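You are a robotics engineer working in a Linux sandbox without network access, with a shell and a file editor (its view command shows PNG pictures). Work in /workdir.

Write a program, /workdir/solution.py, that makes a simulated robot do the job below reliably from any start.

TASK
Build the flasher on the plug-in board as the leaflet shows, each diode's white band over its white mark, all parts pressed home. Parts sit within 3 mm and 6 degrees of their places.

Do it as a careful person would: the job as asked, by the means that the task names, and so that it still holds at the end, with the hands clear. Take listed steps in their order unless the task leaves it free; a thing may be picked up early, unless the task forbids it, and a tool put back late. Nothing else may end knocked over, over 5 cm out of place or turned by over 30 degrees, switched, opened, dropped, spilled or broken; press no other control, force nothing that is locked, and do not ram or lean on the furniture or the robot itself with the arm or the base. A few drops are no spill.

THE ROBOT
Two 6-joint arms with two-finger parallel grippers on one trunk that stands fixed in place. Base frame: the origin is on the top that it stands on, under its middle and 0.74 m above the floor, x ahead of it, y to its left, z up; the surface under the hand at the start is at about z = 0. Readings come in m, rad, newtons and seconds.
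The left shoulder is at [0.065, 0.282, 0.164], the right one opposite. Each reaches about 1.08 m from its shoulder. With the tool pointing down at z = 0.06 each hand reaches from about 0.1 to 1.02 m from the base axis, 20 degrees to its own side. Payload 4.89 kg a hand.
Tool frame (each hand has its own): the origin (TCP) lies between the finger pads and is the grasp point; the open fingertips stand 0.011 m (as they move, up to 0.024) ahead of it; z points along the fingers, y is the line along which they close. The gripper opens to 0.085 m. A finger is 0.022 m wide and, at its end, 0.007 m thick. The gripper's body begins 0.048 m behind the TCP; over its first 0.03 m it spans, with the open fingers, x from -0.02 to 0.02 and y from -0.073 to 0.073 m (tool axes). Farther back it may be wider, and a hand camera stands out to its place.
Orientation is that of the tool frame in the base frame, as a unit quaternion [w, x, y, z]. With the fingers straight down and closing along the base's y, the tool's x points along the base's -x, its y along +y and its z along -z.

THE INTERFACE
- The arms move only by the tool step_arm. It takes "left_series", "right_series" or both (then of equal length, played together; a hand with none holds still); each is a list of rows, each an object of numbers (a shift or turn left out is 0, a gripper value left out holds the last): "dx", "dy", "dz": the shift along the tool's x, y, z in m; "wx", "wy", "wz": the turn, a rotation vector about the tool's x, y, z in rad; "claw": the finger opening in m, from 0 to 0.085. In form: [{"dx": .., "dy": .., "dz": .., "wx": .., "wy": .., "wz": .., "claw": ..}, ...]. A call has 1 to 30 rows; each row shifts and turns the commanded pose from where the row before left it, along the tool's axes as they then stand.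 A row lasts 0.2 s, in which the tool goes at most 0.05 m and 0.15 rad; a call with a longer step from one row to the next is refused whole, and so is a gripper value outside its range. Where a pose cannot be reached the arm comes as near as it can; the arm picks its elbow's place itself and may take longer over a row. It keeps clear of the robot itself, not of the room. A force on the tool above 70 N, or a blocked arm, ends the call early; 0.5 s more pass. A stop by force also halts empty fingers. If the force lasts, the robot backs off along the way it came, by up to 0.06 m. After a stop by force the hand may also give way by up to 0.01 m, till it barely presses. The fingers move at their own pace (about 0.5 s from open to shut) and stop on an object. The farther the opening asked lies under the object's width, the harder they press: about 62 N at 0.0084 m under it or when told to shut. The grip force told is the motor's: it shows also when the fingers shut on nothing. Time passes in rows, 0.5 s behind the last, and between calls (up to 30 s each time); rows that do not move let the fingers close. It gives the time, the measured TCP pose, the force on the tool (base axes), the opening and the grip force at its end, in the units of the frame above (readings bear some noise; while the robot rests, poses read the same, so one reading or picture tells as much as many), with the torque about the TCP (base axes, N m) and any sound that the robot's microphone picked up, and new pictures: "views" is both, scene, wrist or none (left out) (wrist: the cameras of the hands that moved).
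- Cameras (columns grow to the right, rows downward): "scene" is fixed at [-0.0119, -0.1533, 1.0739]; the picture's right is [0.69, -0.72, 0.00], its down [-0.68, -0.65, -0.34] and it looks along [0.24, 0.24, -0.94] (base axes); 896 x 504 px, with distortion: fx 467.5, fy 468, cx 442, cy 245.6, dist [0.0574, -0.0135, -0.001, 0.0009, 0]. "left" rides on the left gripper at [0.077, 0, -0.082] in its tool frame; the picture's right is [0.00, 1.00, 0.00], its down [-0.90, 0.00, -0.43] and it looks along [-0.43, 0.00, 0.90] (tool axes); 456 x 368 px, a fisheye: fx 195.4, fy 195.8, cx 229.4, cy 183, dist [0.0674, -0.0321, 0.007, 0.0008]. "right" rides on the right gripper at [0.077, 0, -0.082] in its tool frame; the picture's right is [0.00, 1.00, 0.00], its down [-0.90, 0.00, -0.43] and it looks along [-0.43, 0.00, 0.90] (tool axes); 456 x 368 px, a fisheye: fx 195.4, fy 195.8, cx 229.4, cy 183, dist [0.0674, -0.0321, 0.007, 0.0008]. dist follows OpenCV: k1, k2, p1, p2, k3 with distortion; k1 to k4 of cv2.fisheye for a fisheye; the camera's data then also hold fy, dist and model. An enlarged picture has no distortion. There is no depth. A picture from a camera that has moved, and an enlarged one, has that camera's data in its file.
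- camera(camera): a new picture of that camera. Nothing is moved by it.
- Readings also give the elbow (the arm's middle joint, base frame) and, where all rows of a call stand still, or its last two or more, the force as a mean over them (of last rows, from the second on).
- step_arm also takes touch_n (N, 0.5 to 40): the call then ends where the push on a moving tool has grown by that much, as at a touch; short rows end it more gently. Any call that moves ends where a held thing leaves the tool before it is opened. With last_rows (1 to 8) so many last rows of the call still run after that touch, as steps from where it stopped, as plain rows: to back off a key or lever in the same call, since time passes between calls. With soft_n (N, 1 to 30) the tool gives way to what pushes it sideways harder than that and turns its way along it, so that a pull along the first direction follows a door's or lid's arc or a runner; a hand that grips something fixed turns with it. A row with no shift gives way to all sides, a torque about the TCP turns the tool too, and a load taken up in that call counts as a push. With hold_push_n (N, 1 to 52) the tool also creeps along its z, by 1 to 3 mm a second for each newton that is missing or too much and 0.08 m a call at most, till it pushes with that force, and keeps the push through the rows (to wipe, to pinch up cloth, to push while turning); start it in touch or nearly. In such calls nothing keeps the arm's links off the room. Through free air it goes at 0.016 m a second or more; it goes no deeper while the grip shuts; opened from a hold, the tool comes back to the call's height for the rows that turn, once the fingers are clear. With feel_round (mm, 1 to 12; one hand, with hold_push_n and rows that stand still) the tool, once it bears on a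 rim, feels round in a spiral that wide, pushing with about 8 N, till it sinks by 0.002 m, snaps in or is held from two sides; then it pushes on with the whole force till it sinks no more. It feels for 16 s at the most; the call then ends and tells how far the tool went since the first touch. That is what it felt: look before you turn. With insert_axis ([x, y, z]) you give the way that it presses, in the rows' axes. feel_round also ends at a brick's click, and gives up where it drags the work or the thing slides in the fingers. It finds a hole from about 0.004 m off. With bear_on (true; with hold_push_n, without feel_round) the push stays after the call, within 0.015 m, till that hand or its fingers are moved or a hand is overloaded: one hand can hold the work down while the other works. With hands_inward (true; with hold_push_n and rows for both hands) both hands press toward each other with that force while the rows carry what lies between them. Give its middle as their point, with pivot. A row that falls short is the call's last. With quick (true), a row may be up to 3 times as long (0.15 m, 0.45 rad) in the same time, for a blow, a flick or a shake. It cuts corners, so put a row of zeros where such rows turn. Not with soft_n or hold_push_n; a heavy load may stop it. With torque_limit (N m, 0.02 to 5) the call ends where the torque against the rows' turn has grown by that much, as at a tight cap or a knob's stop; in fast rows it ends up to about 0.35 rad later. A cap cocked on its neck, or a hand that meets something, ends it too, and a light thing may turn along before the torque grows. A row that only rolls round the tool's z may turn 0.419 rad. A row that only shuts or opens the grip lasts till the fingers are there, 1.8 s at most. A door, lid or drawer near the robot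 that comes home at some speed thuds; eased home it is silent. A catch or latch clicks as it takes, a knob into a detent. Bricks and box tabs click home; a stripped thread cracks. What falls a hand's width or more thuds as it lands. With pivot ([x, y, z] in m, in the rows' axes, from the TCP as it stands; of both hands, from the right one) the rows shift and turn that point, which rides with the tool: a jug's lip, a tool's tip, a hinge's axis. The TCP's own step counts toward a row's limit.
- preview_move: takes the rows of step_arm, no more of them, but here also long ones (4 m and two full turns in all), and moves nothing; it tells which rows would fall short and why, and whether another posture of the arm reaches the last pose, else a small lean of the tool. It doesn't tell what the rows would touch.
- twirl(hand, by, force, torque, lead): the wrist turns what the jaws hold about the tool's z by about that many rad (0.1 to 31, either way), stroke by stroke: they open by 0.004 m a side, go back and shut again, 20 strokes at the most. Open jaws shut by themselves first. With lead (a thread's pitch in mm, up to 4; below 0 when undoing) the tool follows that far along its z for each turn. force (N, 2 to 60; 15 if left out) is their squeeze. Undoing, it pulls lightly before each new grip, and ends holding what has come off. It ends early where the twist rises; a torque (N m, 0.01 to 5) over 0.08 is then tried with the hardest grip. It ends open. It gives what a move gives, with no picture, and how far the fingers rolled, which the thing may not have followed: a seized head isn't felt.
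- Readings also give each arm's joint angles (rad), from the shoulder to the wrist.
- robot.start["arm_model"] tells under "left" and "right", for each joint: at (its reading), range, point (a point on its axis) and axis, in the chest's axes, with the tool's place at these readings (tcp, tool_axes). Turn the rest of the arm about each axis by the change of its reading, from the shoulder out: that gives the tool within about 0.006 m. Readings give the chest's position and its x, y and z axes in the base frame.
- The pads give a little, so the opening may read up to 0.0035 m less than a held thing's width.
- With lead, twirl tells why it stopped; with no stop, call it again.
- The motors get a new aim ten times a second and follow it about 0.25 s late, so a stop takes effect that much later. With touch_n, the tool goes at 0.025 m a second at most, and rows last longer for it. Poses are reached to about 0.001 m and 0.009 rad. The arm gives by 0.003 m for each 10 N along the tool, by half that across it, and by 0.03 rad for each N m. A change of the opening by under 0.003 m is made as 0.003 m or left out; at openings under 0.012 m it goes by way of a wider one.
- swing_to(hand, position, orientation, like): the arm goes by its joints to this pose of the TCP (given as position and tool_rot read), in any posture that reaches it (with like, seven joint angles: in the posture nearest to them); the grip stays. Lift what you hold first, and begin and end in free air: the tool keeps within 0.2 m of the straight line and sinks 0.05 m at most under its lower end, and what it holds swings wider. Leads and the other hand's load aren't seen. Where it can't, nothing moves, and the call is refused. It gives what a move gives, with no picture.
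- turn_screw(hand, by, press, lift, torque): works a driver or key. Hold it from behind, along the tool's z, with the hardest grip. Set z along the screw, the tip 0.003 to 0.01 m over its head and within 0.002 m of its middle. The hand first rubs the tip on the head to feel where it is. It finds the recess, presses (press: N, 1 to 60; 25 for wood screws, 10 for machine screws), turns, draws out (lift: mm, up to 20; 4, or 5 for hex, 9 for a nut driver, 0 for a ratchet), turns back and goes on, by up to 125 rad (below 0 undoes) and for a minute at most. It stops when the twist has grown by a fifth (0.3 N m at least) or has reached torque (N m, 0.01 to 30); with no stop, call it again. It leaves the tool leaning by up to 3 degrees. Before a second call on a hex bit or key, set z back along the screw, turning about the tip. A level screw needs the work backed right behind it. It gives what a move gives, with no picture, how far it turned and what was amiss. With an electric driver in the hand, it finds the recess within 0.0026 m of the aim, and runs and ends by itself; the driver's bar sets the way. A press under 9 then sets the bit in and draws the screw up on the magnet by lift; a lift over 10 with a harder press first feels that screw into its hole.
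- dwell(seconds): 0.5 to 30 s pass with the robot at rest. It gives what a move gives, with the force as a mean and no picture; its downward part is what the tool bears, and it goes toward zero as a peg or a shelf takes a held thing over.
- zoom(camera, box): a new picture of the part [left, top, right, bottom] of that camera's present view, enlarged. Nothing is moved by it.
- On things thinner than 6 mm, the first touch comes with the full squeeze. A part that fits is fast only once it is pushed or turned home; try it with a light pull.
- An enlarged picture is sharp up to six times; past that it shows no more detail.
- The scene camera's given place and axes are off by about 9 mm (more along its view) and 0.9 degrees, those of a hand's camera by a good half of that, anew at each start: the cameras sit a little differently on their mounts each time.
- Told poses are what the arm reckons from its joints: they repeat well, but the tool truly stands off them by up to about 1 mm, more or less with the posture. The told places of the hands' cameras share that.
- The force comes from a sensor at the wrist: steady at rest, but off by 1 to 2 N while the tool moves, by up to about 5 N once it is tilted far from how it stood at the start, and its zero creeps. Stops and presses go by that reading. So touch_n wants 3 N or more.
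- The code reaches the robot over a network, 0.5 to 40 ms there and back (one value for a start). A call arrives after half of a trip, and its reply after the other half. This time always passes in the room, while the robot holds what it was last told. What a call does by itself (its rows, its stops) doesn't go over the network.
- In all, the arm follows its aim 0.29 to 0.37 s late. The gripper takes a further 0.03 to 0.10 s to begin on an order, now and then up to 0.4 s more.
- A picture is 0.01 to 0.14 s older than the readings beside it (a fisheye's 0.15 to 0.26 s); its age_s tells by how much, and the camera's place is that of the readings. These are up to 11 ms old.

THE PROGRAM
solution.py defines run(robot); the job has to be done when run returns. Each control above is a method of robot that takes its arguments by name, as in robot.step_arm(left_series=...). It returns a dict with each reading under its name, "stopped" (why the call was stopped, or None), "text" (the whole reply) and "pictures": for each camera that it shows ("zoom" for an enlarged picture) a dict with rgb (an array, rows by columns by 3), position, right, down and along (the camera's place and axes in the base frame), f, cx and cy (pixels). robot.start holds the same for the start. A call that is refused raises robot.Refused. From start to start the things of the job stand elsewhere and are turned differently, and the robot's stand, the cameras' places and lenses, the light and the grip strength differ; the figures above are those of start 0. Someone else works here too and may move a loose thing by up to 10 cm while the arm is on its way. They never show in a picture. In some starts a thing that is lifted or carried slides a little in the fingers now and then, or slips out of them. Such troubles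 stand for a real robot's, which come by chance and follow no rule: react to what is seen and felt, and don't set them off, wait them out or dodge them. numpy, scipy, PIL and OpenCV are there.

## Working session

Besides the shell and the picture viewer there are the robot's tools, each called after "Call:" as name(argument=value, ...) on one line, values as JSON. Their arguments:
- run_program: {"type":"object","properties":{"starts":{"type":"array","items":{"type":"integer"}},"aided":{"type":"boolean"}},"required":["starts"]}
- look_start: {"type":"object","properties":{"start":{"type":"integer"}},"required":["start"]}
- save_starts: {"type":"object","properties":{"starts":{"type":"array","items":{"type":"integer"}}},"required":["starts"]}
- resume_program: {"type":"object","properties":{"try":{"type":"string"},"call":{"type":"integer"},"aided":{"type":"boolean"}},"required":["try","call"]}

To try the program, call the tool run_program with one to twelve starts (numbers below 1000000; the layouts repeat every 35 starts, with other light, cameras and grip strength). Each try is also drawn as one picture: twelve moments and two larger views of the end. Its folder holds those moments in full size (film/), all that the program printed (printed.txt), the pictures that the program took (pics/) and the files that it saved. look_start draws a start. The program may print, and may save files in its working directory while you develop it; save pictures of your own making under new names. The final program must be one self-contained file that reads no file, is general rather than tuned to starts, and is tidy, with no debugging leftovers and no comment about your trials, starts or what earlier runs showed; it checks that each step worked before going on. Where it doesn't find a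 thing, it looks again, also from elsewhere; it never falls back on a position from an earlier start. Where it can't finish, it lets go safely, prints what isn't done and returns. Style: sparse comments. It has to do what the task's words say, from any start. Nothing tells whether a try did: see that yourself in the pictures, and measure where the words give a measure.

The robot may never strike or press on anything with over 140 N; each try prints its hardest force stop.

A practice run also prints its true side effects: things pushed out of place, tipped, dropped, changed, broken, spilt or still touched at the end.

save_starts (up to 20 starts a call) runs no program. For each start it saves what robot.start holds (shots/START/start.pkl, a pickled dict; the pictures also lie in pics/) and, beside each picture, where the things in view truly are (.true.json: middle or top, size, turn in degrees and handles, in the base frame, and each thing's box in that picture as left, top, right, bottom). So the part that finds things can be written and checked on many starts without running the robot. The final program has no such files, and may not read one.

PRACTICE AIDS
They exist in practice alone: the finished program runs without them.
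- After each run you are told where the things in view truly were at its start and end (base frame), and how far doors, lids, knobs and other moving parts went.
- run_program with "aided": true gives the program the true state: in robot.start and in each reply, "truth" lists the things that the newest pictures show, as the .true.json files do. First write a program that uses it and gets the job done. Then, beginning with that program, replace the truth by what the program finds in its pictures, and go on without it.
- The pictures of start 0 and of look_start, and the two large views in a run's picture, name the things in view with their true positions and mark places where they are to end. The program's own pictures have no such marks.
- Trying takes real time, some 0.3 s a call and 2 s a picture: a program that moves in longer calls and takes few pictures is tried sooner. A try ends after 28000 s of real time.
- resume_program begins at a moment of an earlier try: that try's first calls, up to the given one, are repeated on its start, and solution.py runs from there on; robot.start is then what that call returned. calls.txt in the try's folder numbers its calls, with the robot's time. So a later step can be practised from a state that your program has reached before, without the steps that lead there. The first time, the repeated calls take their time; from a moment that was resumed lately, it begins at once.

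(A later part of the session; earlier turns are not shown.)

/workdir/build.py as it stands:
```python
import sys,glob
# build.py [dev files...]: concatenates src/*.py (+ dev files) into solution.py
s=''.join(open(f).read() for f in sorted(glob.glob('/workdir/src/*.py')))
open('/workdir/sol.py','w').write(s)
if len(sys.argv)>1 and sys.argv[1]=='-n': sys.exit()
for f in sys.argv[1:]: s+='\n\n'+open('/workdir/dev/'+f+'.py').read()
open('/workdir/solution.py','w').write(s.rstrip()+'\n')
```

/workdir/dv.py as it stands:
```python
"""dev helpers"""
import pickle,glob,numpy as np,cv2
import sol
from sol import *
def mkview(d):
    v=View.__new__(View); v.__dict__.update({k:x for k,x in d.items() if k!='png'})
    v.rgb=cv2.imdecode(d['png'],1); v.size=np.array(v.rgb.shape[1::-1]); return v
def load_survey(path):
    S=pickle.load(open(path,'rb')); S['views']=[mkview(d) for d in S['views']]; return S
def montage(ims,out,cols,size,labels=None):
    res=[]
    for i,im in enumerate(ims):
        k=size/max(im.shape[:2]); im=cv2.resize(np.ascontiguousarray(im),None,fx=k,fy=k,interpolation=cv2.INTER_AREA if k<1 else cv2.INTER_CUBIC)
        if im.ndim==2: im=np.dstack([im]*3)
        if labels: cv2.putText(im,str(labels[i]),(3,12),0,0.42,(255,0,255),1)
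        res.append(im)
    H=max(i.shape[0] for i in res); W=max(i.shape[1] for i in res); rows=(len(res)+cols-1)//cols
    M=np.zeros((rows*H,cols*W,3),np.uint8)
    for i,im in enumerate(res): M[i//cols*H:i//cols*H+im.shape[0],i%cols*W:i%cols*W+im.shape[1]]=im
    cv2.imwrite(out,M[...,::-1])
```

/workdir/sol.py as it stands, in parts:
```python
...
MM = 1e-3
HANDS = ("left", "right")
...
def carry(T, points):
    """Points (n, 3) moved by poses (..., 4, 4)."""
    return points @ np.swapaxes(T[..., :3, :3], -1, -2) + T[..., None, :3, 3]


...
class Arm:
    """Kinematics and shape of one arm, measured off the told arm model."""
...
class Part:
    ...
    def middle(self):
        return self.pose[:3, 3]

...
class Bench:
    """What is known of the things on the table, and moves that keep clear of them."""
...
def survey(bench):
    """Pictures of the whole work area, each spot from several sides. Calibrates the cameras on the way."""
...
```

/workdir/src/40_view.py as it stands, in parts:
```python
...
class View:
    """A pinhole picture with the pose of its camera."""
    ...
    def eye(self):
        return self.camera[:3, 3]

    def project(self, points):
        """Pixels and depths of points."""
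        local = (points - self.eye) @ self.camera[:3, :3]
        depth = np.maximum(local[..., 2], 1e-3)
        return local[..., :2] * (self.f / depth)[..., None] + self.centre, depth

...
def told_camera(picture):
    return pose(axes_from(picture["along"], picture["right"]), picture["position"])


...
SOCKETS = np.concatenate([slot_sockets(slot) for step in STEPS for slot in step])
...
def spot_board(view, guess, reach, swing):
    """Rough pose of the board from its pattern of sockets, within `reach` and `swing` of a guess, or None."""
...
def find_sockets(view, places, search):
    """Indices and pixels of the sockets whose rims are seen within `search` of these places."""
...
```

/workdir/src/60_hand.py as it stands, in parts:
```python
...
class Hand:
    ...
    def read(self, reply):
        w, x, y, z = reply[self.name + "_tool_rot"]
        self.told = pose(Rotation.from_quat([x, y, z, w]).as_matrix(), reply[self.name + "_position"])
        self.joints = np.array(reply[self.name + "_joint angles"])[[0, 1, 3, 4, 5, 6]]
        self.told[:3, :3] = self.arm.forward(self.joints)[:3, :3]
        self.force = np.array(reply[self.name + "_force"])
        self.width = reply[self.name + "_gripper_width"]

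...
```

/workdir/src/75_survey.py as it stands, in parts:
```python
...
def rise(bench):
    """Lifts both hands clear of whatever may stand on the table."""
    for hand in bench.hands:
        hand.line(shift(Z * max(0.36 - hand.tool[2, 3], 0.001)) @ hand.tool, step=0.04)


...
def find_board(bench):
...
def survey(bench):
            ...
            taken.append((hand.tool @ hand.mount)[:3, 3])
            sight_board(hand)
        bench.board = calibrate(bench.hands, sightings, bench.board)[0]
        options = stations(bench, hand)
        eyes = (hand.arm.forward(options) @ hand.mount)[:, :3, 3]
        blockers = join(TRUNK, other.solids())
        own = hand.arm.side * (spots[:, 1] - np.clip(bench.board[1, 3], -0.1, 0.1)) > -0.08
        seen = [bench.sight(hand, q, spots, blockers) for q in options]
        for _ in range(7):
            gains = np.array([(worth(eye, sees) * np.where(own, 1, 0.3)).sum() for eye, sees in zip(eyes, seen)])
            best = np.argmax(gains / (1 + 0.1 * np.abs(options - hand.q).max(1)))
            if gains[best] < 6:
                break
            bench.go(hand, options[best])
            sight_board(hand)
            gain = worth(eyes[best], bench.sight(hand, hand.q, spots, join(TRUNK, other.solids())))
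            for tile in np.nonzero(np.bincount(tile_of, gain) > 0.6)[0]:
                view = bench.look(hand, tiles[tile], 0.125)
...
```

View /workdir/v/a.png

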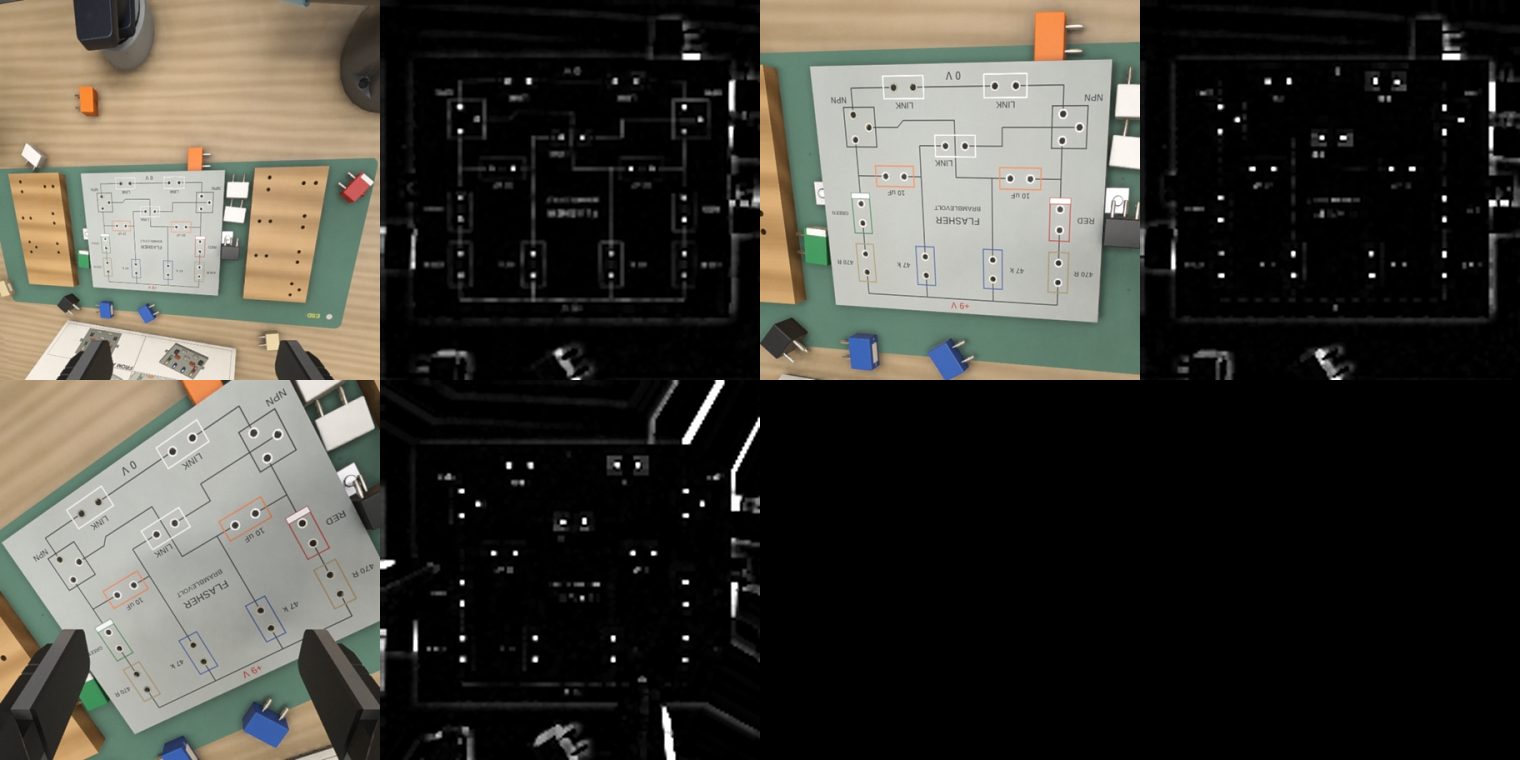

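Call:
run_program(starts=[4,23,0,6,18,22,24,13])

```text
start 4: the program crashed; ended at 67 s after 116 calls; force stops 0; side effects: none; picture: runs/012_start4/film.png
truly, at the start (base frame, m): white link plug middle [0.384, 0.714, 0.009], turned 84.0 degrees; beige resistor middle [0.144, 0.53, 0.009], turned 131.0 degrees; red diode middle [0.179, 0.344, 0.009], turned -112.0 degrees; orange capacitor middle [0.498, 0.492, 0.009], turned 134.0 degrees; blue resistor middle [0.416, 0.506, 0.009], turned -87.0 degrees; white link plug middle [0.1, 0.612, 0.009], turned -77.0 degrees; black transistor middle [0.275, 0.767, 0.015], turned 53.0 degrees; orange capacitor middle [0.494, 0.257, 0.009], turned 108.0 degrees; blue resistor middle [0.283, 0.172, 0.009], turned 119.0 degrees; green diode middle [0.236, -0.068, 0.009], turned -52.0 degrees; white link plug middle [0.101, 0.115, 0.009], turned -5.0 degrees; beige resistor middle [0.128, -0.019, 0.009], turned -113.0 degrees; black transistor middle [0.463, 0.185, 0.015], turned -171.0 degrees; parts holder middle [0.33, 0.09, 0.01], turned -90.0 degrees; flasher leaflet middle [0.658, 0.307, 0.133], turned -88.0 degrees; parts case middle [0.135, 1.065, 0.009], turned -94.0 degrees
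truly, at the end (base frame, m): white link plug middle [0.384, 0.714, 0.009], turned 84.0 degrees; beige resistor middle [0.144, 0.53, 0.009], turned 131.0 degrees; red diode middle [0.179, 0.344, 0.009], turned -112.0 degrees; orange capacitor middle [0.498, 0.492, 0.009], turned 134.0 degrees; blue resistor middle [0.416, 0.506, 0.009], turned -87.0 degrees; white link plug middle [0.1, 0.612, 0.009], turned -77.0 degrees; black transistor middle [0.275, 0.767, 0.015], turned 53.0 degrees; orange capacitor middle [0.494, 0.257, 0.009], turned 108.0 degrees; blue resistor middle [0.283, 0.172, 0.009], turned 119.0 degrees; green diode middle [0.236, -0.068, 0.009], turned -52.0 degrees; white link plug middle [0.101, 0.115, 0.009], turned -5.0 degrees; beige resistor middle [0.128, -0.019, 0.009], turned -113.0 degrees; black transistor middle [0.463, 0.185, 0.015], turned -171.0 degrees; parts holder middle [0.33, 0.09, 0.01], turned -90.0 degrees; flasher leaflet middle [0.658, 0.307, 0.133], turned -88.0 degrees; parts holder middle [0.33, 0.59, 0.01], turned -90.0 degrees
Traceback (most recent call last):
  File "solution.py", line 884, in run
    views = survey(bench)
  File "solution.py", line 841, in survey
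    nearest_lookout(bench, hand, bench.board[:3, 3], [distance, distance + 0.05], [slant, slant - 12], taken)
    ~~~~~~~~~~~~~~~^^^^^^^^^^^^^^^^^^^^^^^^^^^^^^^^^^^^^^^^^^^^^^^^^^^^^^^^^^^^^^^^^^^^^^^^^^^^^^^^^^^^^^^^^^
  File "solution.py", line 785, in nearest_lookout
    return bench.go(hand, q[k])
           ~~~~~~~~^^^^^^^^^^^^
  File "solution.py", line 738, in go
    raise Setback(f"the {hand.name} arm found no way")
<run_path>.Setback: the right arm found no way

start 23: the program ran to its end; ended at 76 s after 131 calls; force stops 0; side effects: none; picture: runs/012_start23/film.png
truly, at the start (base frame, m): white link plug middle [0.372, 0.297, 0.009], turned -77.0 degrees; beige resistor middle [0.294, 0.104, 0.016], turned 0.0 degrees; red diode middle [0.105, -0.004, 0.009], turned 5.0 degrees; orange capacitor middle [0.33, 0.101, 0.009], turned 180.0 degrees; blue resistor middle [0.255, 0.331, 0.009], turned 35.0 degrees; white link plug middle [0.398, 0.107, 0.009], turned -90.0 degrees; black transistor middle [0.442, 0.073, 0.015], turned -173.0 degrees; orange capacitor middle [0.117, -0.193, 0.009], turned -82.0 degrees; blue resistor middle [0.051, -0.218, 0.009], turned -89.0 degrees; green diode middle [0.099, -0.103, 0.009], turned -146.0 degrees; white link plug middle [0.441, -0.182, 0.009], turned -74.0 degrees; beige resistor middle [0.355, -0.22, 0.009], turned -26.0 degrees; black transistor middle [0.303, -0.223, 0.016], turned -25.0 degrees; flasher leaflet middle [0.585, -0.062, 0.133], turned -91.0 degrees; parts holder middle [0.28, 0.19, 0.01], turned -90.0 degrees
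truly, at the end (base frame, m): white link plug middle [0.372, 0.297, 0.009], turned -77.0 degrees; beige resistor middle [0.294, 0.104, 0.016], turned 0.0 degrees; red diode middle [0.105, -0.004, 0.009], turned 5.0 degrees; orange capacitor middle [0.33, 0.101, 0.009], turned 180.0 degrees; blue resistor middle [0.255, 0.331, 0.009], turned 35.0 degrees; white link plug middle [0.398, 0.107, 0.009], turned -90.0 degrees; black transistor middle [0.442, 0.073, 0.015], turned -173.0 degrees; orange capacitor middle [0.117, -0.193, 0.009], turned -82.0 degrees; blue resistor middle [0.051, -0.218, 0.009], turned -89.0 degrees; green diode middle [0.099, -0.103, 0.009], turned -146.0 degrees; white link plug middle [0.441, -0.182, 0.009], turned -74.0 degrees; beige resistor middle [0.355, -0.22, 0.009], turned -26.0 degrees; black transistor middle [0.303, -0.223, 0.016], turned -25.0 degrees; flasher leaflet middle [0.585, -0.062, 0.133], turned -91.0 degrees; parts holder middle [0.28, -0.31, 0.01], turned -90.0 degrees; teal kit box right lid wing middle [-0.001, 0.843, 0.002], turned to 0.0 degrees (shut 90.0, open 0.0)
truly, parts that move: teal kit box right lid wing turns from 90 (shut) to 0 (open) degrees: 0 at the start, 0 to 0 on the way, 0 at the end
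survey 97 [('l', 27), ('l', 18), ('l', 28), ('l', 28), ('l', 18), ('l', 27), ('l', 28), ('l', 24)] 0.08 [11  4  5 19 43 85 12  1]
cpu 9 wall 146

start 0: the program ran to its end; ended at 101 s after 146 calls; force stops 0; side effects: none; picture: runs/012_start0/film.png
truly, at the start (base frame, m): white link plug middle [0.186, 0.359, 0.009], turned 96.0 degrees; beige resistor middle [0.395, 0.113, 0.009], turned 117.0 degrees; red diode middle [0.089, 0.205, 0.009], turned 109.0 degrees; orange capacitor middle [0.074, 0.15, 0.009], turned -90.0 degrees; blue resistor middle [0.267, 0.396, 0.009], turned 157.0 degrees; white link plug middle [0.398, -0.055, 0.009], turned -107.0 degrees; black transistor middle [0.392, 0.025, 0.015], turned 68.0 degrees; orange capacitor middle [0.403, -0.281, 0.009], turned 124.0 degrees; blue resistor middle [0.089, -0.149, 0.009], turned 23.0 degrees; green diode middle [0.072, 0.085, 0.009], turned 175.0 degrees; white link plug middle [0.001, -0.217, 0.009], turned 46.0 degrees; beige resistor middle [0.313, -0.171, 0.021], turned 135.0 degrees; black transistor middle [0.349, -0.381, 0.015], turned -38.0 degrees; flasher leaflet middle [0.544, -0.017, 0.133], turned -87.0 degrees; parts holder middle [0.23, 0.24, 0.01], turned -90.0 degrees; parts holder middle [0.23, -0.26, 0.01], turned -90.0 degrees
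truly, at the end (base frame, m): white link plug middle [0.186, 0.359, 0.009], turned 96.0 degrees; beige resistor middle [0.395, 0.113, 0.009], turned 117.0 degrees; red diode middle [0.089, 0.205, 0.009], turned 109.0 degrees; orange capacitor middle [0.074, 0.15, 0.009], turned -90.0 degrees; blue resistor middle [0.267, 0.396, 0.009], turned 157.0 degrees; white link plug middle [0.398, -0.055, 0.009], turned -107.0 degrees; black transistor middle [0.392, 0.025, 0.015], turned 68.0 degrees; orange capacitor middle [0.403, -0.281, 0.009], turned 124.0 degrees; blue resistor middle [0.089, -0.149, 0.009], turned 23.0 degrees; green diode middle [0.072, 0.085, 0.009], turned 175.0 degrees; white link plug middle [0.001, -0.217, 0.009], turned 46.0 degrees; beige resistor middle [0.313, -0.171, 0.021], turned 135.0 degrees; black transistor middle [0.349, -0.381, 0.015], turned -38.0 degrees; parts holder middle [0.23, 0.24, 0.01], turned -90.0 degrees
truly, parts that move: teal kit box right lid wing turns from 90 (shut) to 0 (open) degrees: 0 at the start, 0 to 0 on the way, 0 at the end
survey 100 [('r', 18), ('r', 28), ('r', 16), ('r', 14), ('l', 15)] 0.04 [10  2 11 20 41 80 16]
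cpu 10 wall 174

start 6: the program ran to its end; ended at 84 s after 138 calls; force stops 0; side effects: none; picture: runs/012_start6/film.png
truly, at the start (base frame, m): white link plug middle [0.581, 0.35, 0.009], turned 35.0 degrees; beige resistor middle [0.484, 0.374, 0.009], turned -150.0 degrees; red diode middle [0.231, 0.397, 0.009], turned -112.0 degrees; orange capacitor middle [0.362, 0.439, 0.009], turned 104.0 degrees; blue resistor middle [0.509, 0.186, 0.021], turned 163.0 degrees; white link plug middle [0.096, 0.043, 0.009], turned -165.0 degrees; black transistor middle [0.489, 0.287, 0.015], turned -10.0 degrees; orange capacitor middle [0.162, -0.102, 0.009], turned -119.0 degrees; blue resistor middle [0.492, -0.105, 0.009], turned -67.0 degrees; green diode middle [0.139, -0.308, 0.009], turned -73.0 degrees; white link plug middle [0.225, -0.351, 0.009], turned 18.0 degrees; beige resistor middle [0.104, -0.212, 0.009], turned -52.0 degrees; black transistor middle [0.486, -0.196, 0.015], turned 55.0 degrees; flasher leaflet middle [0.641, 0.076, 0.133], turned -88.0 degrees; parts holder middle [0.33, 0.29, 0.01], turned -90.0 degrees; parts holder middle [0.33, -0.21, 0.01], turned -90.0 degrees
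truly, at the end (base frame, m): white link plug middle [0.581, 0.35, 0.009], turned 35.0 degrees; beige resistor middle [0.484, 0.374, 0.009], turned -150.0 degrees; red diode middle [0.231, 0.397, 0.009], turned -112.0 degrees; orange capacitor middle [0.362, 0.439, 0.009], turned 104.0 degrees; blue resistor middle [0.509, 0.186, 0.021], turned 163.0 degrees; white link plug middle [0.096, 0.043, 0.009], turned -165.0 degrees; black transistor middle [0.489, 0.287, 0.015], turned -10.0 degrees; orange capacitor middle [0.162, -0.102, 0.009], turned -119.0 degrees; blue resistor middle [0.492, -0.105, 0.009], turned -67.0 degrees; green diode middle [0.139, -0.308, 0.009], turned -73.0 degrees; white link plug middle [0.225, -0.351, 0.009], turned 18.0 degrees; beige resistor middle [0.104, -0.212, 0.009], turned -52.0 degrees; black transistor middle [0.486, -0.196, 0.015], turned 55.0 degrees; parts holder middle [0.33, -0.21, 0.01], turned -90.0 degrees
survey 102 [('l', 27), ('l', 19), ('l', 28), ('l', 28), ('l', 27), ('l', 24), ('l', 19), ('l', 28)] 0.16 [11  1  3 12 43 96 14]
cpu 10 wall 159

start 18: the program crashed; ended at 49 s after 102 calls; force stops 0; side effects: none; picture: runs/012_start18/film.png
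truly, at the start (base frame, m): white link plug middle [0.189, 0.274, 0.009], turned -123.0 degrees; beige resistor middle [0.109, -0.068, 0.009], turned 105.0 degrees; red diode middle [0.338, 0.349, 0.009], turned -153.0 degrees; orange capacitor middle [0.411, 0.297, 0.009], turned 107.0 degrees; blue resistor middle [0.23, 0.331, 0.009], turned -4.0 degrees; white link plug middle [0.494, 0.148, 0.009], turned -129.0 degrees; black transistor middle [0.145, 0.179, 0.015], turned -77.0 degrees; orange capacitor middle [0.302, -0.225, 0.013], turned -13.0 degrees; blue resistor middle [0.08, -0.207, 0.009], turned 44.0 degrees; green diode middle [0.349, -0.423, 0.009], turned -28.0 degrees; white link plug middle [0.496, -0.112, 0.009], turned 62.0 degrees; beige resistor middle [0.509, -0.258, 0.009], turned 93.0 degrees; black transistor middle [0.347, -0.339, 0.026], turned -88.0 degrees; flasher leaflet middle [0.658, -0.091, 0.133], turned -88.0 degrees; parts holder middle [0.33, 0.19, 0.01], turned -90.0 degrees; parts holder middle [0.315, -0.309, 0.01], turned -88.0 degrees
truly, at the end (base frame, m): white link plug middle [0.189, 0.274, 0.009], turned -123.0 degrees; beige resistor middle [0.109, -0.068, 0.009], turned 105.0 degrees; red diode middle [0.338, 0.349, 0.009], turned -153.0 degrees; orange capacitor middle [0.411, 0.297, 0.009], turned 107.0 degrees; blue resistor middle [0.23, 0.331, 0.009], turned -4.0 degrees; white link plug middle [0.494, 0.148, 0.009], turned -129.0 degrees; black transistor middle [0.145, 0.179, 0.015], turned -77.0 degrees; orange capacitor middle [0.302, -0.225, 0.013], turned -13.0 degrees; blue resistor middle [0.08, -0.207, 0.009], turned 44.0 degrees; green diode middle [0.349, -0.423, 0.009], turned -28.0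 degrees; white link plug middle [0.496, -0.112, 0.009], turned 62.0 degrees; beige resistor middle [0.509, -0.258, 0.009], turned 93.0 degrees; black transistor middle [0.347, -0.339, 0.026], turned -88.0 degrees; flasher leaflet middle [0.658, -0.091, 0.133], turned -88.0 degrees; parts holder middle [0.33, 0.19, 0.01], turned -90.0 degrees; iron yoke middle [0.245, -0.76, 0.01], turned -93.0 degrees
Traceback (most recent call last):
  File "solution.py", line 884, in run
    views = survey(bench)
  File "solution.py", line 855, in survey
    bench.go(hand, options[best])
    ~~~~~~~~^^^^^^^^^^^^^^^^^^^^^
  File "solution.py", line 738, in go
    raise Setback(f"the {hand.name} arm found no way")
<run_path>.Setback: the left arm found no way

start 22: the program ran to its end; ended at 91 s after 146 calls; force stops 0; side effects: none; picture: runs/012_start22/film.png
truly, at the start (base frame, m): white link plug middle [0.158, 0.009, 0.009], turned -34.0 degrees; beige resistor middle [0.245, 0.419, 0.009], turned -108.0 degrees; red diode middle [0.363, 0.415, 0.009], turned -111.0 degrees; orange capacitor middle [0.37, 0.208, 0.019], turned 36.0 degrees; blue resistor middle [0.483, 0.208, 0.009], turned 12.0 degrees; white link plug middle [0.056, 0.26, 0.009], turned 83.0 degrees; black transistor middle [0.485, -0.006, 0.015], turned -48.0 degrees; orange capacitor middle [0.488, -0.185, 0.009], turned -130.0 degrees; blue resistor middle [0.255, -0.13, 0.009], turned 62.0 degrees; green diode middle [0.363, -0.341, 0.009], turned 128.0 degrees; white link plug middle [0.457, -0.12, 0.009], turned -134.0 degrees; beige resistor middle [0.076, -0.236, 0.009], turned -2.0 degrees; black transistor middle [0.223, -0.331, 0.015], turned -61.0 degrees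; flasher leaflet middle [0.642, 0.023, 0.133], turned -89.0 degrees; horseshoe core middle [0.43, -0.645, 0.036], turned -86.0 degrees; thumb nut middle [0.305, -0.58, 0.007], turned -90.0 degrees
truly, at the end (base frame, m): white link plug middle [0.158, 0.009, 0.009], turned -34.0 degrees; beige resistor middle [0.245, 0.419, 0.009], turned -108.0 degrees; red diode middle [0.363, 0.415, 0.009], turned -111.0 degrees; orange capacitor middle [0.37, 0.208, 0.019], turned 36.0 degrees; blue resistor middle [0.483, 0.208, 0.009], turned 12.0 degrees; white link plug middle [0.056, 0.26, 0.009], turned 83.0 degrees; black transistor middle [0.485, -0.006, 0.015], turned -48.0 degrees; orange capacitor middle [0.488, -0.185, 0.009], turned -130.0 degrees; blue resistor middle [0.255, -0.13, 0.009], turned 62.0 degrees; green diode middle [0.363, -0.341, 0.009], turned 128.0 degrees; white link plug middle [0.457, -0.12, 0.009], turned -134.0 degrees; beige resistor middle [0.076, -0.236, 0.009], turned -2.0 degrees; black transistor middle [0.223, -0.331, 0.015], turned -61.0 degrees; flasher leaflet middle [0.642, 0.023, 0.133], turned -89.0 degrees; parts holder middle [0.33, 0.29, 0.01], turned -90.0 degrees
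survey 101 [('r', 24), ('r', 19), ('r', 26), ('r', 28), ('r', 28), ('r', 19), ('r', 23)] 0.08 [ 12   1   1  11  31 105  19]
cpu 11 wall 162

start 24: the program ran to its end; ended at 85 s after 140 calls; force stops 0; side effects: none; picture: runs/012_start24/film.png
truly, at the start (base frame, m): white link plug middle [0.281, 0.203, 0.009], turned 84.0 degrees; beige resistor middle [0.541, 0.292, 0.009], turned -79.0 degrees; red diode middle [0.24, 0.394, 0.009], turned 53.0 degrees; orange capacitor middle [0.196, 0.133, 0.009], turned 0.0 degrees; blue resistor middle [0.499, 0.026, 0.009], turned 122.0 degrees; white link plug middle [0.239, 0.204, 0.009], turned 89.0 degrees; black transistor middle [0.35, 0.199, 0.016], turned -2.0 degrees; orange capacitor middle [0.094, -0.083, 0.009], turned 176.0 degrees; blue resistor middle [0.502, -0.088, 0.009], turned -90.0 degrees; green diode middle [0.384, -0.126, 0.009], turned -94.0 degrees; white link plug middle [0.185, -0.214, 0.009], turned -128.0 degrees; beige resistor middle [0.469, -0.359, 0.009], turned -76.0 degrees; black transistor middle [0.496, -0.169, 0.015], turned 48.0 degrees; flasher leaflet middle [0.652, 0.01, 0.133], turned -94.0 degrees; parts holder middle [0.33, 0.29, 0.01], turned -90.0 degrees; parts holder middle [0.33, -0.21, 0.01], turned -90.0 degrees
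truly, at the end (base frame, m): white link plug middle [0.281, 0.203, 0.009], turned 84.0 degrees; beige resistor middle [0.541, 0.292, 0.009], turned -79.0 degrees; red diode middle [0.24, 0.394, 0.009], turned 53.0 degrees; orange capacitor middle [0.196, 0.133, 0.009], turned 0.0 degrees; blue resistor middle [0.499, 0.026, 0.009], turned 122.0 degrees; white link plug middle [0.239, 0.204, 0.009], turned 89.0 degrees; black transistor middle [0.35, 0.199, 0.016], turned -2.0 degrees; orange capacitor middle [0.094, -0.083, 0.009], turned 176.0 degrees; blue resistor middle [0.502, -0.088, 0.009], turned -90.0 degrees; green diode middle [0.384, -0.126, 0.009], turned -94.0 degrees; white link plug middle [0.185, -0.214, 0.009], turned -128.0 degrees; beige resistor middle [0.469, -0.359, 0.009], turned -76.0 degrees; black transistor middle [0.496, -0.169, 0.015], turned 48.0 degrees; parts holder middle [0.33, -0.21, 0.01], turned -90.0 degrees
survey 104 [('l', 25), ('l', 12), ('l', 23), ('l', 26), ('l', 26), ('l', 28), ('l', 28), ('l', 24), ('r', 14), ('r', 12), ('r', 15)] 0.12 [12  1  6 10 40 86 23  2]
cpu 11 wall 158

start 13: the program ran to its end; ended at 89 s after 136 calls; force stops 0; side effects: none; picture: runs/012_start13/film.png
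truly, at the start (base frame, m): white link plug middle [0.252, 0.429, 0.009], turned 64.0 degrees; beige resistor middle [0.487, 0.09, 0.009], turned 82.0 degrees; red diode middle [0.172, 0.032, 0.009], turned -83.0 degrees; orange capacitor middle [0.419, 0.407, 0.009], turned 97.0 degrees; blue resistor middle [0.076, 0.067, 0.009], turned 85.0 degrees; white link plug middle [0.182, 0.263, 0.009], turned -47.0 degrees; black transistor middle [0.348, 0.21, 0.018], turned 54.0 degrees; orange capacitor middle [0.058, -0.147, 0.009], turned 121.0 degrees; blue resistor middle [0.154, -0.054, 0.009], turned -109.0 degrees; green diode middle [0.242, -0.328, 0.009], turned 172.0 degrees; white link plug middle [0.39, -0.313, 0.009], turned -165.0 degrees; beige resistor middle [0.232, -0.124, 0.009], turned 96.0 degrees; black transistor middle [0.436, -0.123, 0.015], turned -14.0 degrees; flasher leaflet middle [0.636, -0.011, 0.133], turned -86.0 degrees; parts holder middle [0.33, 0.29, 0.01], turned -90.0 degrees; parts holder middle [0.33, -0.21, 0.01], turned -90.0 degrees
truly, at the end (base frame, m): white link plug middle [0.252, 0.429, 0.009], turned 64.0 degrees; beige resistor middle [0.487, 0.09, 0.009], turned 82.0 degrees; red diode middle [0.172, 0.032, 0.009], turned -83.0 degrees; orange capacitor middle [0.419, 0.407, 0.009], turned 97.0 degrees; blue resistor middle [0.076, 0.067, 0.009], turned 85.0 degrees; white link plug middle [0.182, 0.263, 0.009], turned -47.0 degrees; black transistor middle [0.348, 0.21, 0.018], turned 54.0 degrees; orange capacitor middle [0.058, -0.147, 0.009], turned 121.0 degrees; blue resistor middle [0.154, -0.054, 0.009], turned -109.0 degrees; green diode middle [0.242, -0.328, 0.009], turned 172.0 degrees;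 white link plug middle [0.39, -0.313, 0.009], turned -165.0 degrees; beige resistor middle [0.232, -0.124, 0.009], turned 96.0 degrees; black transistor middle [0.436, -0.123, 0.015], turned -14.0 degrees; parts holder middle [0.33, -0.21, 0.01], turned -90.0 degrees
truly, parts that move: teal kit box right lid wing turns from 90 (shut) to 0 (open) degrees: 0 at the start, 0 to 0 on the way, 0 at the end
survey 100 [('l', 28), ('l', 18), ('l', 28), ('l', 28), ('l', 21), ('l', 28), ('l', 24), ('l', 28), ('l', 14), ('r', 25), ('r', 25), ('r', 24), ('r', 28)] 0.1 [12  0  7 12 45 82 22]
cpu 11 wall 158
```

```bash
cd /workdir && python3 - <<'E'
from dv import *
import json,time
ims=[]
for s,h in ((23,'right'),(6,'right'),(22,'left')):
  S=load_survey(f'runs/012_start{s}/survey.pkl')
  print(s,[ (k,len([v for v in S['views'] if v.hand==k])) for k in HANDS])
  calls=[l.split() for l in open(f'runs/012_start{s}/calls.txt')]
  firsts=[int(c[0]) for p,c in zip(calls,calls[1:]) if c[-1]=='zoom' and p[-1]!='zoom']
  for n in firsts[-4:]:
   for f in glob.glob(f'runs/012_start{s}/pics/{n+1:03d}*zoom.json'):
    p=json.load(open(f)); p['rgb']=cv2.imread(f[:-4]+'png')[...,::-1].copy()
    v=View(p,told_camera(p),None); b=spot_board(v,S['board'],.03,.075)
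    print(n,v.eye.round(2),v.f,b is not None and (b[:3,3]-S['board'][:3,3]).round(4), b is not None and len(find_sockets(v,carry(b,SOCKETS),5*MM)[0]))
    ims.append(v.rgb)
montage(ims,'v/a.png',4,380)
E
```

```text
23 [('left', 93), ('right', 4)]
112 [0.38 0.34 0.46] 774.9 False False
123 [ 0.38 -0.26  0.46] 665.7 False False
6 [('left', 92), ('right', 10)]
122 [0.53 0.23 0.47] 769.1 False False
22 [('left', 13), ('right', 88)]
127 [ 0.23 -0.26  0.45] 512.0 False False
141 [0.33 0.04 0.46] 486.2 False False
```

View /workdir/v/a.png

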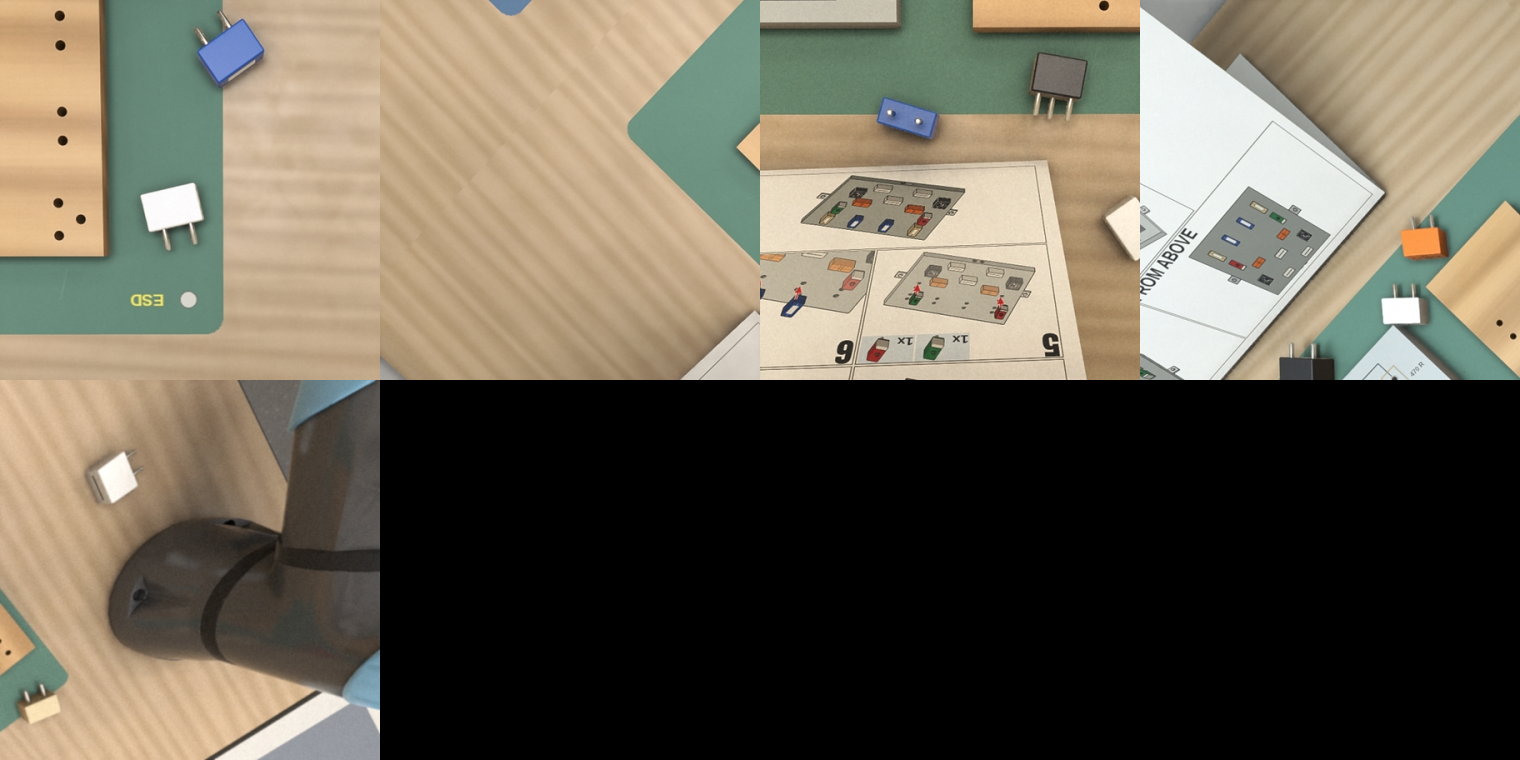

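```bash
cd /workdir && cat > dev/log.py <<'E'
import pickle, time, sys, traceback
_LOG = open("log.txt", "w", buffering=1); _PK = open("log.pkl", "wb"); _N = [0, 0.0, 0]
np.set_printoptions(precision=4, suppress=True, linewidth=200)
def log(*a): print(f"[{_N[2]} {_N[1]:.0f}s]", *a, file=_LOG)
def dump(kind, **d): pickle.dump(dict(kind=kind, call=_N[2], **d), _PK); _PK.flush()
def dump_view(v):
    d = {k: x for k, x in v.__dict__.items() if k in ("camera", "f", "centre", "robot", "tile", "told", "joints", "n")}
    d["png"] = cv2.imencode(".png", v.rgb)[1]; d["hand"] = v.hand.name
    return d
_look = Bench.look
def _logged_look(self, hand, middle, radius):
    v = _look(self, hand, middle, radius)
    if v is not None:
        _N[0] += 1; v.n = _N[0]
        dump("view", view=dump_view(v), by=sys._getframe(1).f_code.co_name, middle=middle.copy(), radius=radius)
    return v
Bench.look = _logged_look
_route = Arm.route
def _logged_route(self, *a, **k):
    t = time.process_time(); r = _route(self, *a, **k)
    if r is None or time.process_time() - t > 2:
        log("route", self.side, "failed" if r is None else len(r), round(time.process_time() - t, 1)); dump("route", side=self.side, args=a, kw=k)
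    return r
Arm.route = _logged_route
class Proxy:
    def __init__(self, robot): self._r = robot; self.start = robot.start; self.Refused = robot.Refused
    def __getattr__(self, name):
        f = getattr(self._r, name)
        def call(**k):
            r = f(**k); _N[2] += 1; _N[1] = r.get("time_s", _N[1])
            if r.get("stopped") or "heard" in r["text"]:
                log(name, {a: (len(b) if isinstance(b, list) else b) for a, b in k.items()}, "stopped:", r.get("stopped"), [l for l in r["text"].split("\n") if "heard" in l])
            return r
        return call
E
cat > dev/survey.py <<'E'
def run(robot):
    t = time.time()
    bench = Bench(Proxy(robot))
    rise(bench)
    find_board(bench)
    views = survey(bench)
    pickle.dump(dict(views=[dump_view(v) for v in views], board=bench.board,
                     hands={h.name: (h.mount, h.offsets) for h in bench.hands}), open("survey.pkl", "wb"))
    print("cpu", round(time.process_time()), "wall", round(time.time() - t))
E
cat >> dv.py <<'E'
def load_log(path):
    f=open(path+'/log.pkl','rb'); L=[]
    while True:
        try: e=pickle.load(f)
        except Exception: break
        if e['kind']=='view': e['view']=mkview(e['view'])
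        L.append(e)
    return L
E
python3 - <<'E'
s=open('/workdir/src/75_survey.py').read()
s=s.replace("        for _ in range(7):\n","        for _ in range(4 if not views else 7):\n")
open('/workdir/src/75_survey.py','w').write(s)
E
python3 build.py log survey
```

```text
(no output)
```

Call:
run_program(starts=[4,18])

```text
start 4: the program crashed; ended at 52 s after 85 calls; force stops 0; side effects: none; picture: runs/013_start4/film.png
truly, at the start (base frame, m): white link plug middle [0.384, 0.714, 0.009], turned 84.0 degrees; beige resistor middle [0.144, 0.53, 0.009], turned 131.0 degrees; red diode middle [0.179, 0.344, 0.009], turned -112.0 degrees; orange capacitor middle [0.498, 0.492, 0.009], turned 134.0 degrees; blue resistor middle [0.416, 0.506, 0.009], turned -87.0 degrees; white link plug middle [0.1, 0.612, 0.009], turned -77.0 degrees; black transistor middle [0.275, 0.767, 0.015], turned 53.0 degrees; orange capacitor middle [0.494, 0.257, 0.009], turned 108.0 degrees; blue resistor middle [0.283, 0.172, 0.009], turned 119.0 degrees; green diode middle [0.236, -0.068, 0.009], turned -52.0 degrees; white link plug middle [0.101, 0.115, 0.009], turned -5.0 degrees; beige resistor middle [0.128, -0.019, 0.009], turned -113.0 degrees; black transistor middle [0.463, 0.185, 0.015], turned -171.0 degrees; parts holder middle [0.33, 0.09, 0.01], turned -90.0 degrees; flasher leaflet middle [0.658, 0.307, 0.133], turned -88.0 degrees; parts case middle [0.135, 1.065, 0.009], turned -94.0 degrees
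truly, at the end (base frame, m): white link plug middle [0.384, 0.714, 0.009], turned 84.0 degrees; beige resistor middle [0.144, 0.53, 0.009], turned 131.0 degrees; red diode middle [0.179, 0.344, 0.009], turned -112.0 degrees; orange capacitor middle [0.498, 0.492, 0.009], turned 134.0 degrees; blue resistor middle [0.416, 0.506, 0.009], turned -87.0 degrees; white link plug middle [0.1, 0.612, 0.009], turned -77.0 degrees; black transistor middle [0.275, 0.767, 0.015], turned 53.0 degrees; orange capacitor middle [0.494, 0.257, 0.009], turned 108.0 degrees; blue resistor middle [0.283, 0.172, 0.009], turned 119.0 degrees; green diode middle [0.236, -0.068, 0.009], turned -52.0 degrees; white link plug middle [0.101, 0.115, 0.009], turned -5.0 degrees; beige resistor middle [0.128, -0.019, 0.009], turned -113.0 degrees; black transistor middle [0.463, 0.185, 0.015], turned -171.0 degrees; parts holder middle [0.33, 0.09, 0.01], turned -90.0 degrees; flasher leaflet middle [0.658, 0.307, 0.133], turned -88.0 degrees; parts holder middle [0.33, 0.59, 0.01], turned -90.0 degrees
Traceback (most recent call last):
  File "solution.py", line 915, in run
    views = survey(bench)
  File "solution.py", line 841, in survey
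    nearest_lookout(bench, hand, bench.board[:3, 3], [distance, distance + 0.05], [slant, slant - 12], taken)
    ~~~~~~~~~~~~~~~^^^^^^^^^^^^^^^^^^^^^^^^^^^^^^^^^^^^^^^^^^^^^^^^^^^^^^^^^^^^^^^^^^^^^^^^^^^^^^^^^^^^^^^^^^
  File "solution.py", line 785, in nearest_lookout
    return bench.go(hand, q[k])
           ~~~~~~~~^^^^^^^^^^^^
  File "solution.py", line 738, in go
    raise Setback(f"the {hand.name} arm found no way")
<run_path>.Setback: the right arm found no way

start 18: the program ran to its end; ended at 76 s after 128 calls; force stops 0; side effects: none; picture: runs/013_start18/film.png
truly, at the start (base frame, m): white link plug middle [0.189, 0.274, 0.009], turned -123.0 degrees; beige resistor middle [0.109, -0.068, 0.009], turned 105.0 degrees; red diode middle [0.338, 0.349, 0.009], turned -153.0 degrees; orange capacitor middle [0.411, 0.297, 0.009], turned 107.0 degrees; blue resistor middle [0.23, 0.331, 0.009], turned -4.0 degrees; white link plug middle [0.494, 0.148, 0.009], turned -129.0 degrees; black transistor middle [0.145, 0.179, 0.015], turned -77.0 degrees; orange capacitor middle [0.302, -0.225, 0.013], turned -13.0 degrees; blue resistor middle [0.08, -0.207, 0.009], turned 44.0 degrees; green diode middle [0.349, -0.423, 0.009], turned -28.0 degrees; white link plug middle [0.496, -0.112, 0.009], turned 62.0 degrees; beige resistor middle [0.509, -0.258, 0.009], turned 93.0 degrees; black transistor middle [0.347, -0.339, 0.026], turned -88.0 degrees; flasher leaflet middle [0.658, -0.091, 0.133], turned -88.0 degrees; parts holder middle [0.33, 0.19, 0.01], turned -90.0 degrees; parts holder middle [0.315, -0.309, 0.01], turned -88.0 degrees
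truly, at the end (base frame, m): white link plug middle [0.189, 0.274, 0.009], turned -123.0 degrees; beige resistor middle [0.109, -0.068, 0.009], turned 105.0 degrees; red diode middle [0.338, 0.349, 0.009], turned -153.0 degrees; orange capacitor middle [0.411, 0.297, 0.009], turned 107.0 degrees; blue resistor middle [0.23, 0.331, 0.009], turned -4.0 degrees; white link plug middle [0.494, 0.148, 0.009], turned -129.0 degrees; black transistor middle [0.145, 0.179, 0.015], turned -77.0 degrees; orange capacitor middle [0.302, -0.225, 0.013], turned -13.0 degrees; blue resistor middle [0.08, -0.207, 0.009], turned 44.0 degrees; green diode middle [0.349, -0.423, 0.009], turned -28.0 degrees; white link plug middle [0.496, -0.112, 0.009], turned 62.0 degrees; beige resistor middle [0.509, -0.258, 0.009], turned 93.0 degrees; black transistor middle [0.347, -0.339, 0.026], turned -88.0 degrees; teal kit box lid middle [0.15, 0.846, 0.002], turned to 0.0 degrees (shut 90.0, open 0.0); teal kit box right lid wing middle [0.049, 0.843, 0.002], turned to 0.0 degrees (shut 90.0, open 0.0); teal kit box lid flap middle [0.15, 0.745, 0.002], turned to 0.0 degrees (shut 90.0, open 0.0)
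truly, parts that move: teal kit box left lid wing turns from 90 (shut) to 0 (open) degrees: 0 at the start, 0 to 0 on the way, 0 at the end; teal kit box lid turns from 90 (shut) to 0 (open) degrees: 0 at the start, 0 to 0 on the way, 0 at the end; teal kit box lid flap turns from 90 (shut) to 0 (open) degrees: 0 at the start, 0 to 0 on the way, 0 at the end; teal kit box right lid wing turns from 90 (shut) to 0 (open) degrees: 0 at the start, 0 to 0 on the way, 0 at the end
survey 96 [('l', 28), ('l', 20), ('l', 28), ('l', 20), ('l', 28), ('l', 26), ('r', 13)] 0.09 [11  1  1 37 43 73 13  1]
cpu 11 wall 112
```

```bash
cd /workdir && cat runs/013_start4/log.txt runs/013_start18/log.txt | cut -c1-250; python3 - <<'E'
from dv import *
L=load_log('runs/013_start18'); S=load_survey('runs/013_start18/survey.pkl')
ims=[]
for e in L:
    if e['kind']=='view' and e['by']=='sight_board' and e['view'].hand=='right':
        v=e['view']; b=spot_board(v,S['board'],.03,.075)
        print(v.eye.round(2),v.f,b is not None and (b[:3,3]-S['board'][:3,3]).round(4), b is not None and len(find_sockets(v,carry(b,SOCKETS),5*MM)[0]))
        im=v.rgb.copy()
        for p in v.project(carry(S['board'],SOCKETS))[0]: cv2.circle(im,tuple(p.astype(int)),2,(255,0,0),-1)
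        ims.append(im)
montage(ims,'v/a.png',3,456)
E
```

```text
[ 0.33 -0.17  0.25] 344.6 [-0.     -0.0018 -0.005 ] 13
[0.28 0.02 0.24] 325.1 [ 0.004 -0.004 -0.   ] 11
[ 0.43 -0.36  0.46] 379.1 [ 0.002 -0.    -0.   ] 0
[ 0.13 -0.26  0.46] 731.0 [ 0.002  0.004 -0.   ] 11
[ 0.13 -0.06  0.46] 482.6 [ 0.     0.002 -0.   ] 0
```

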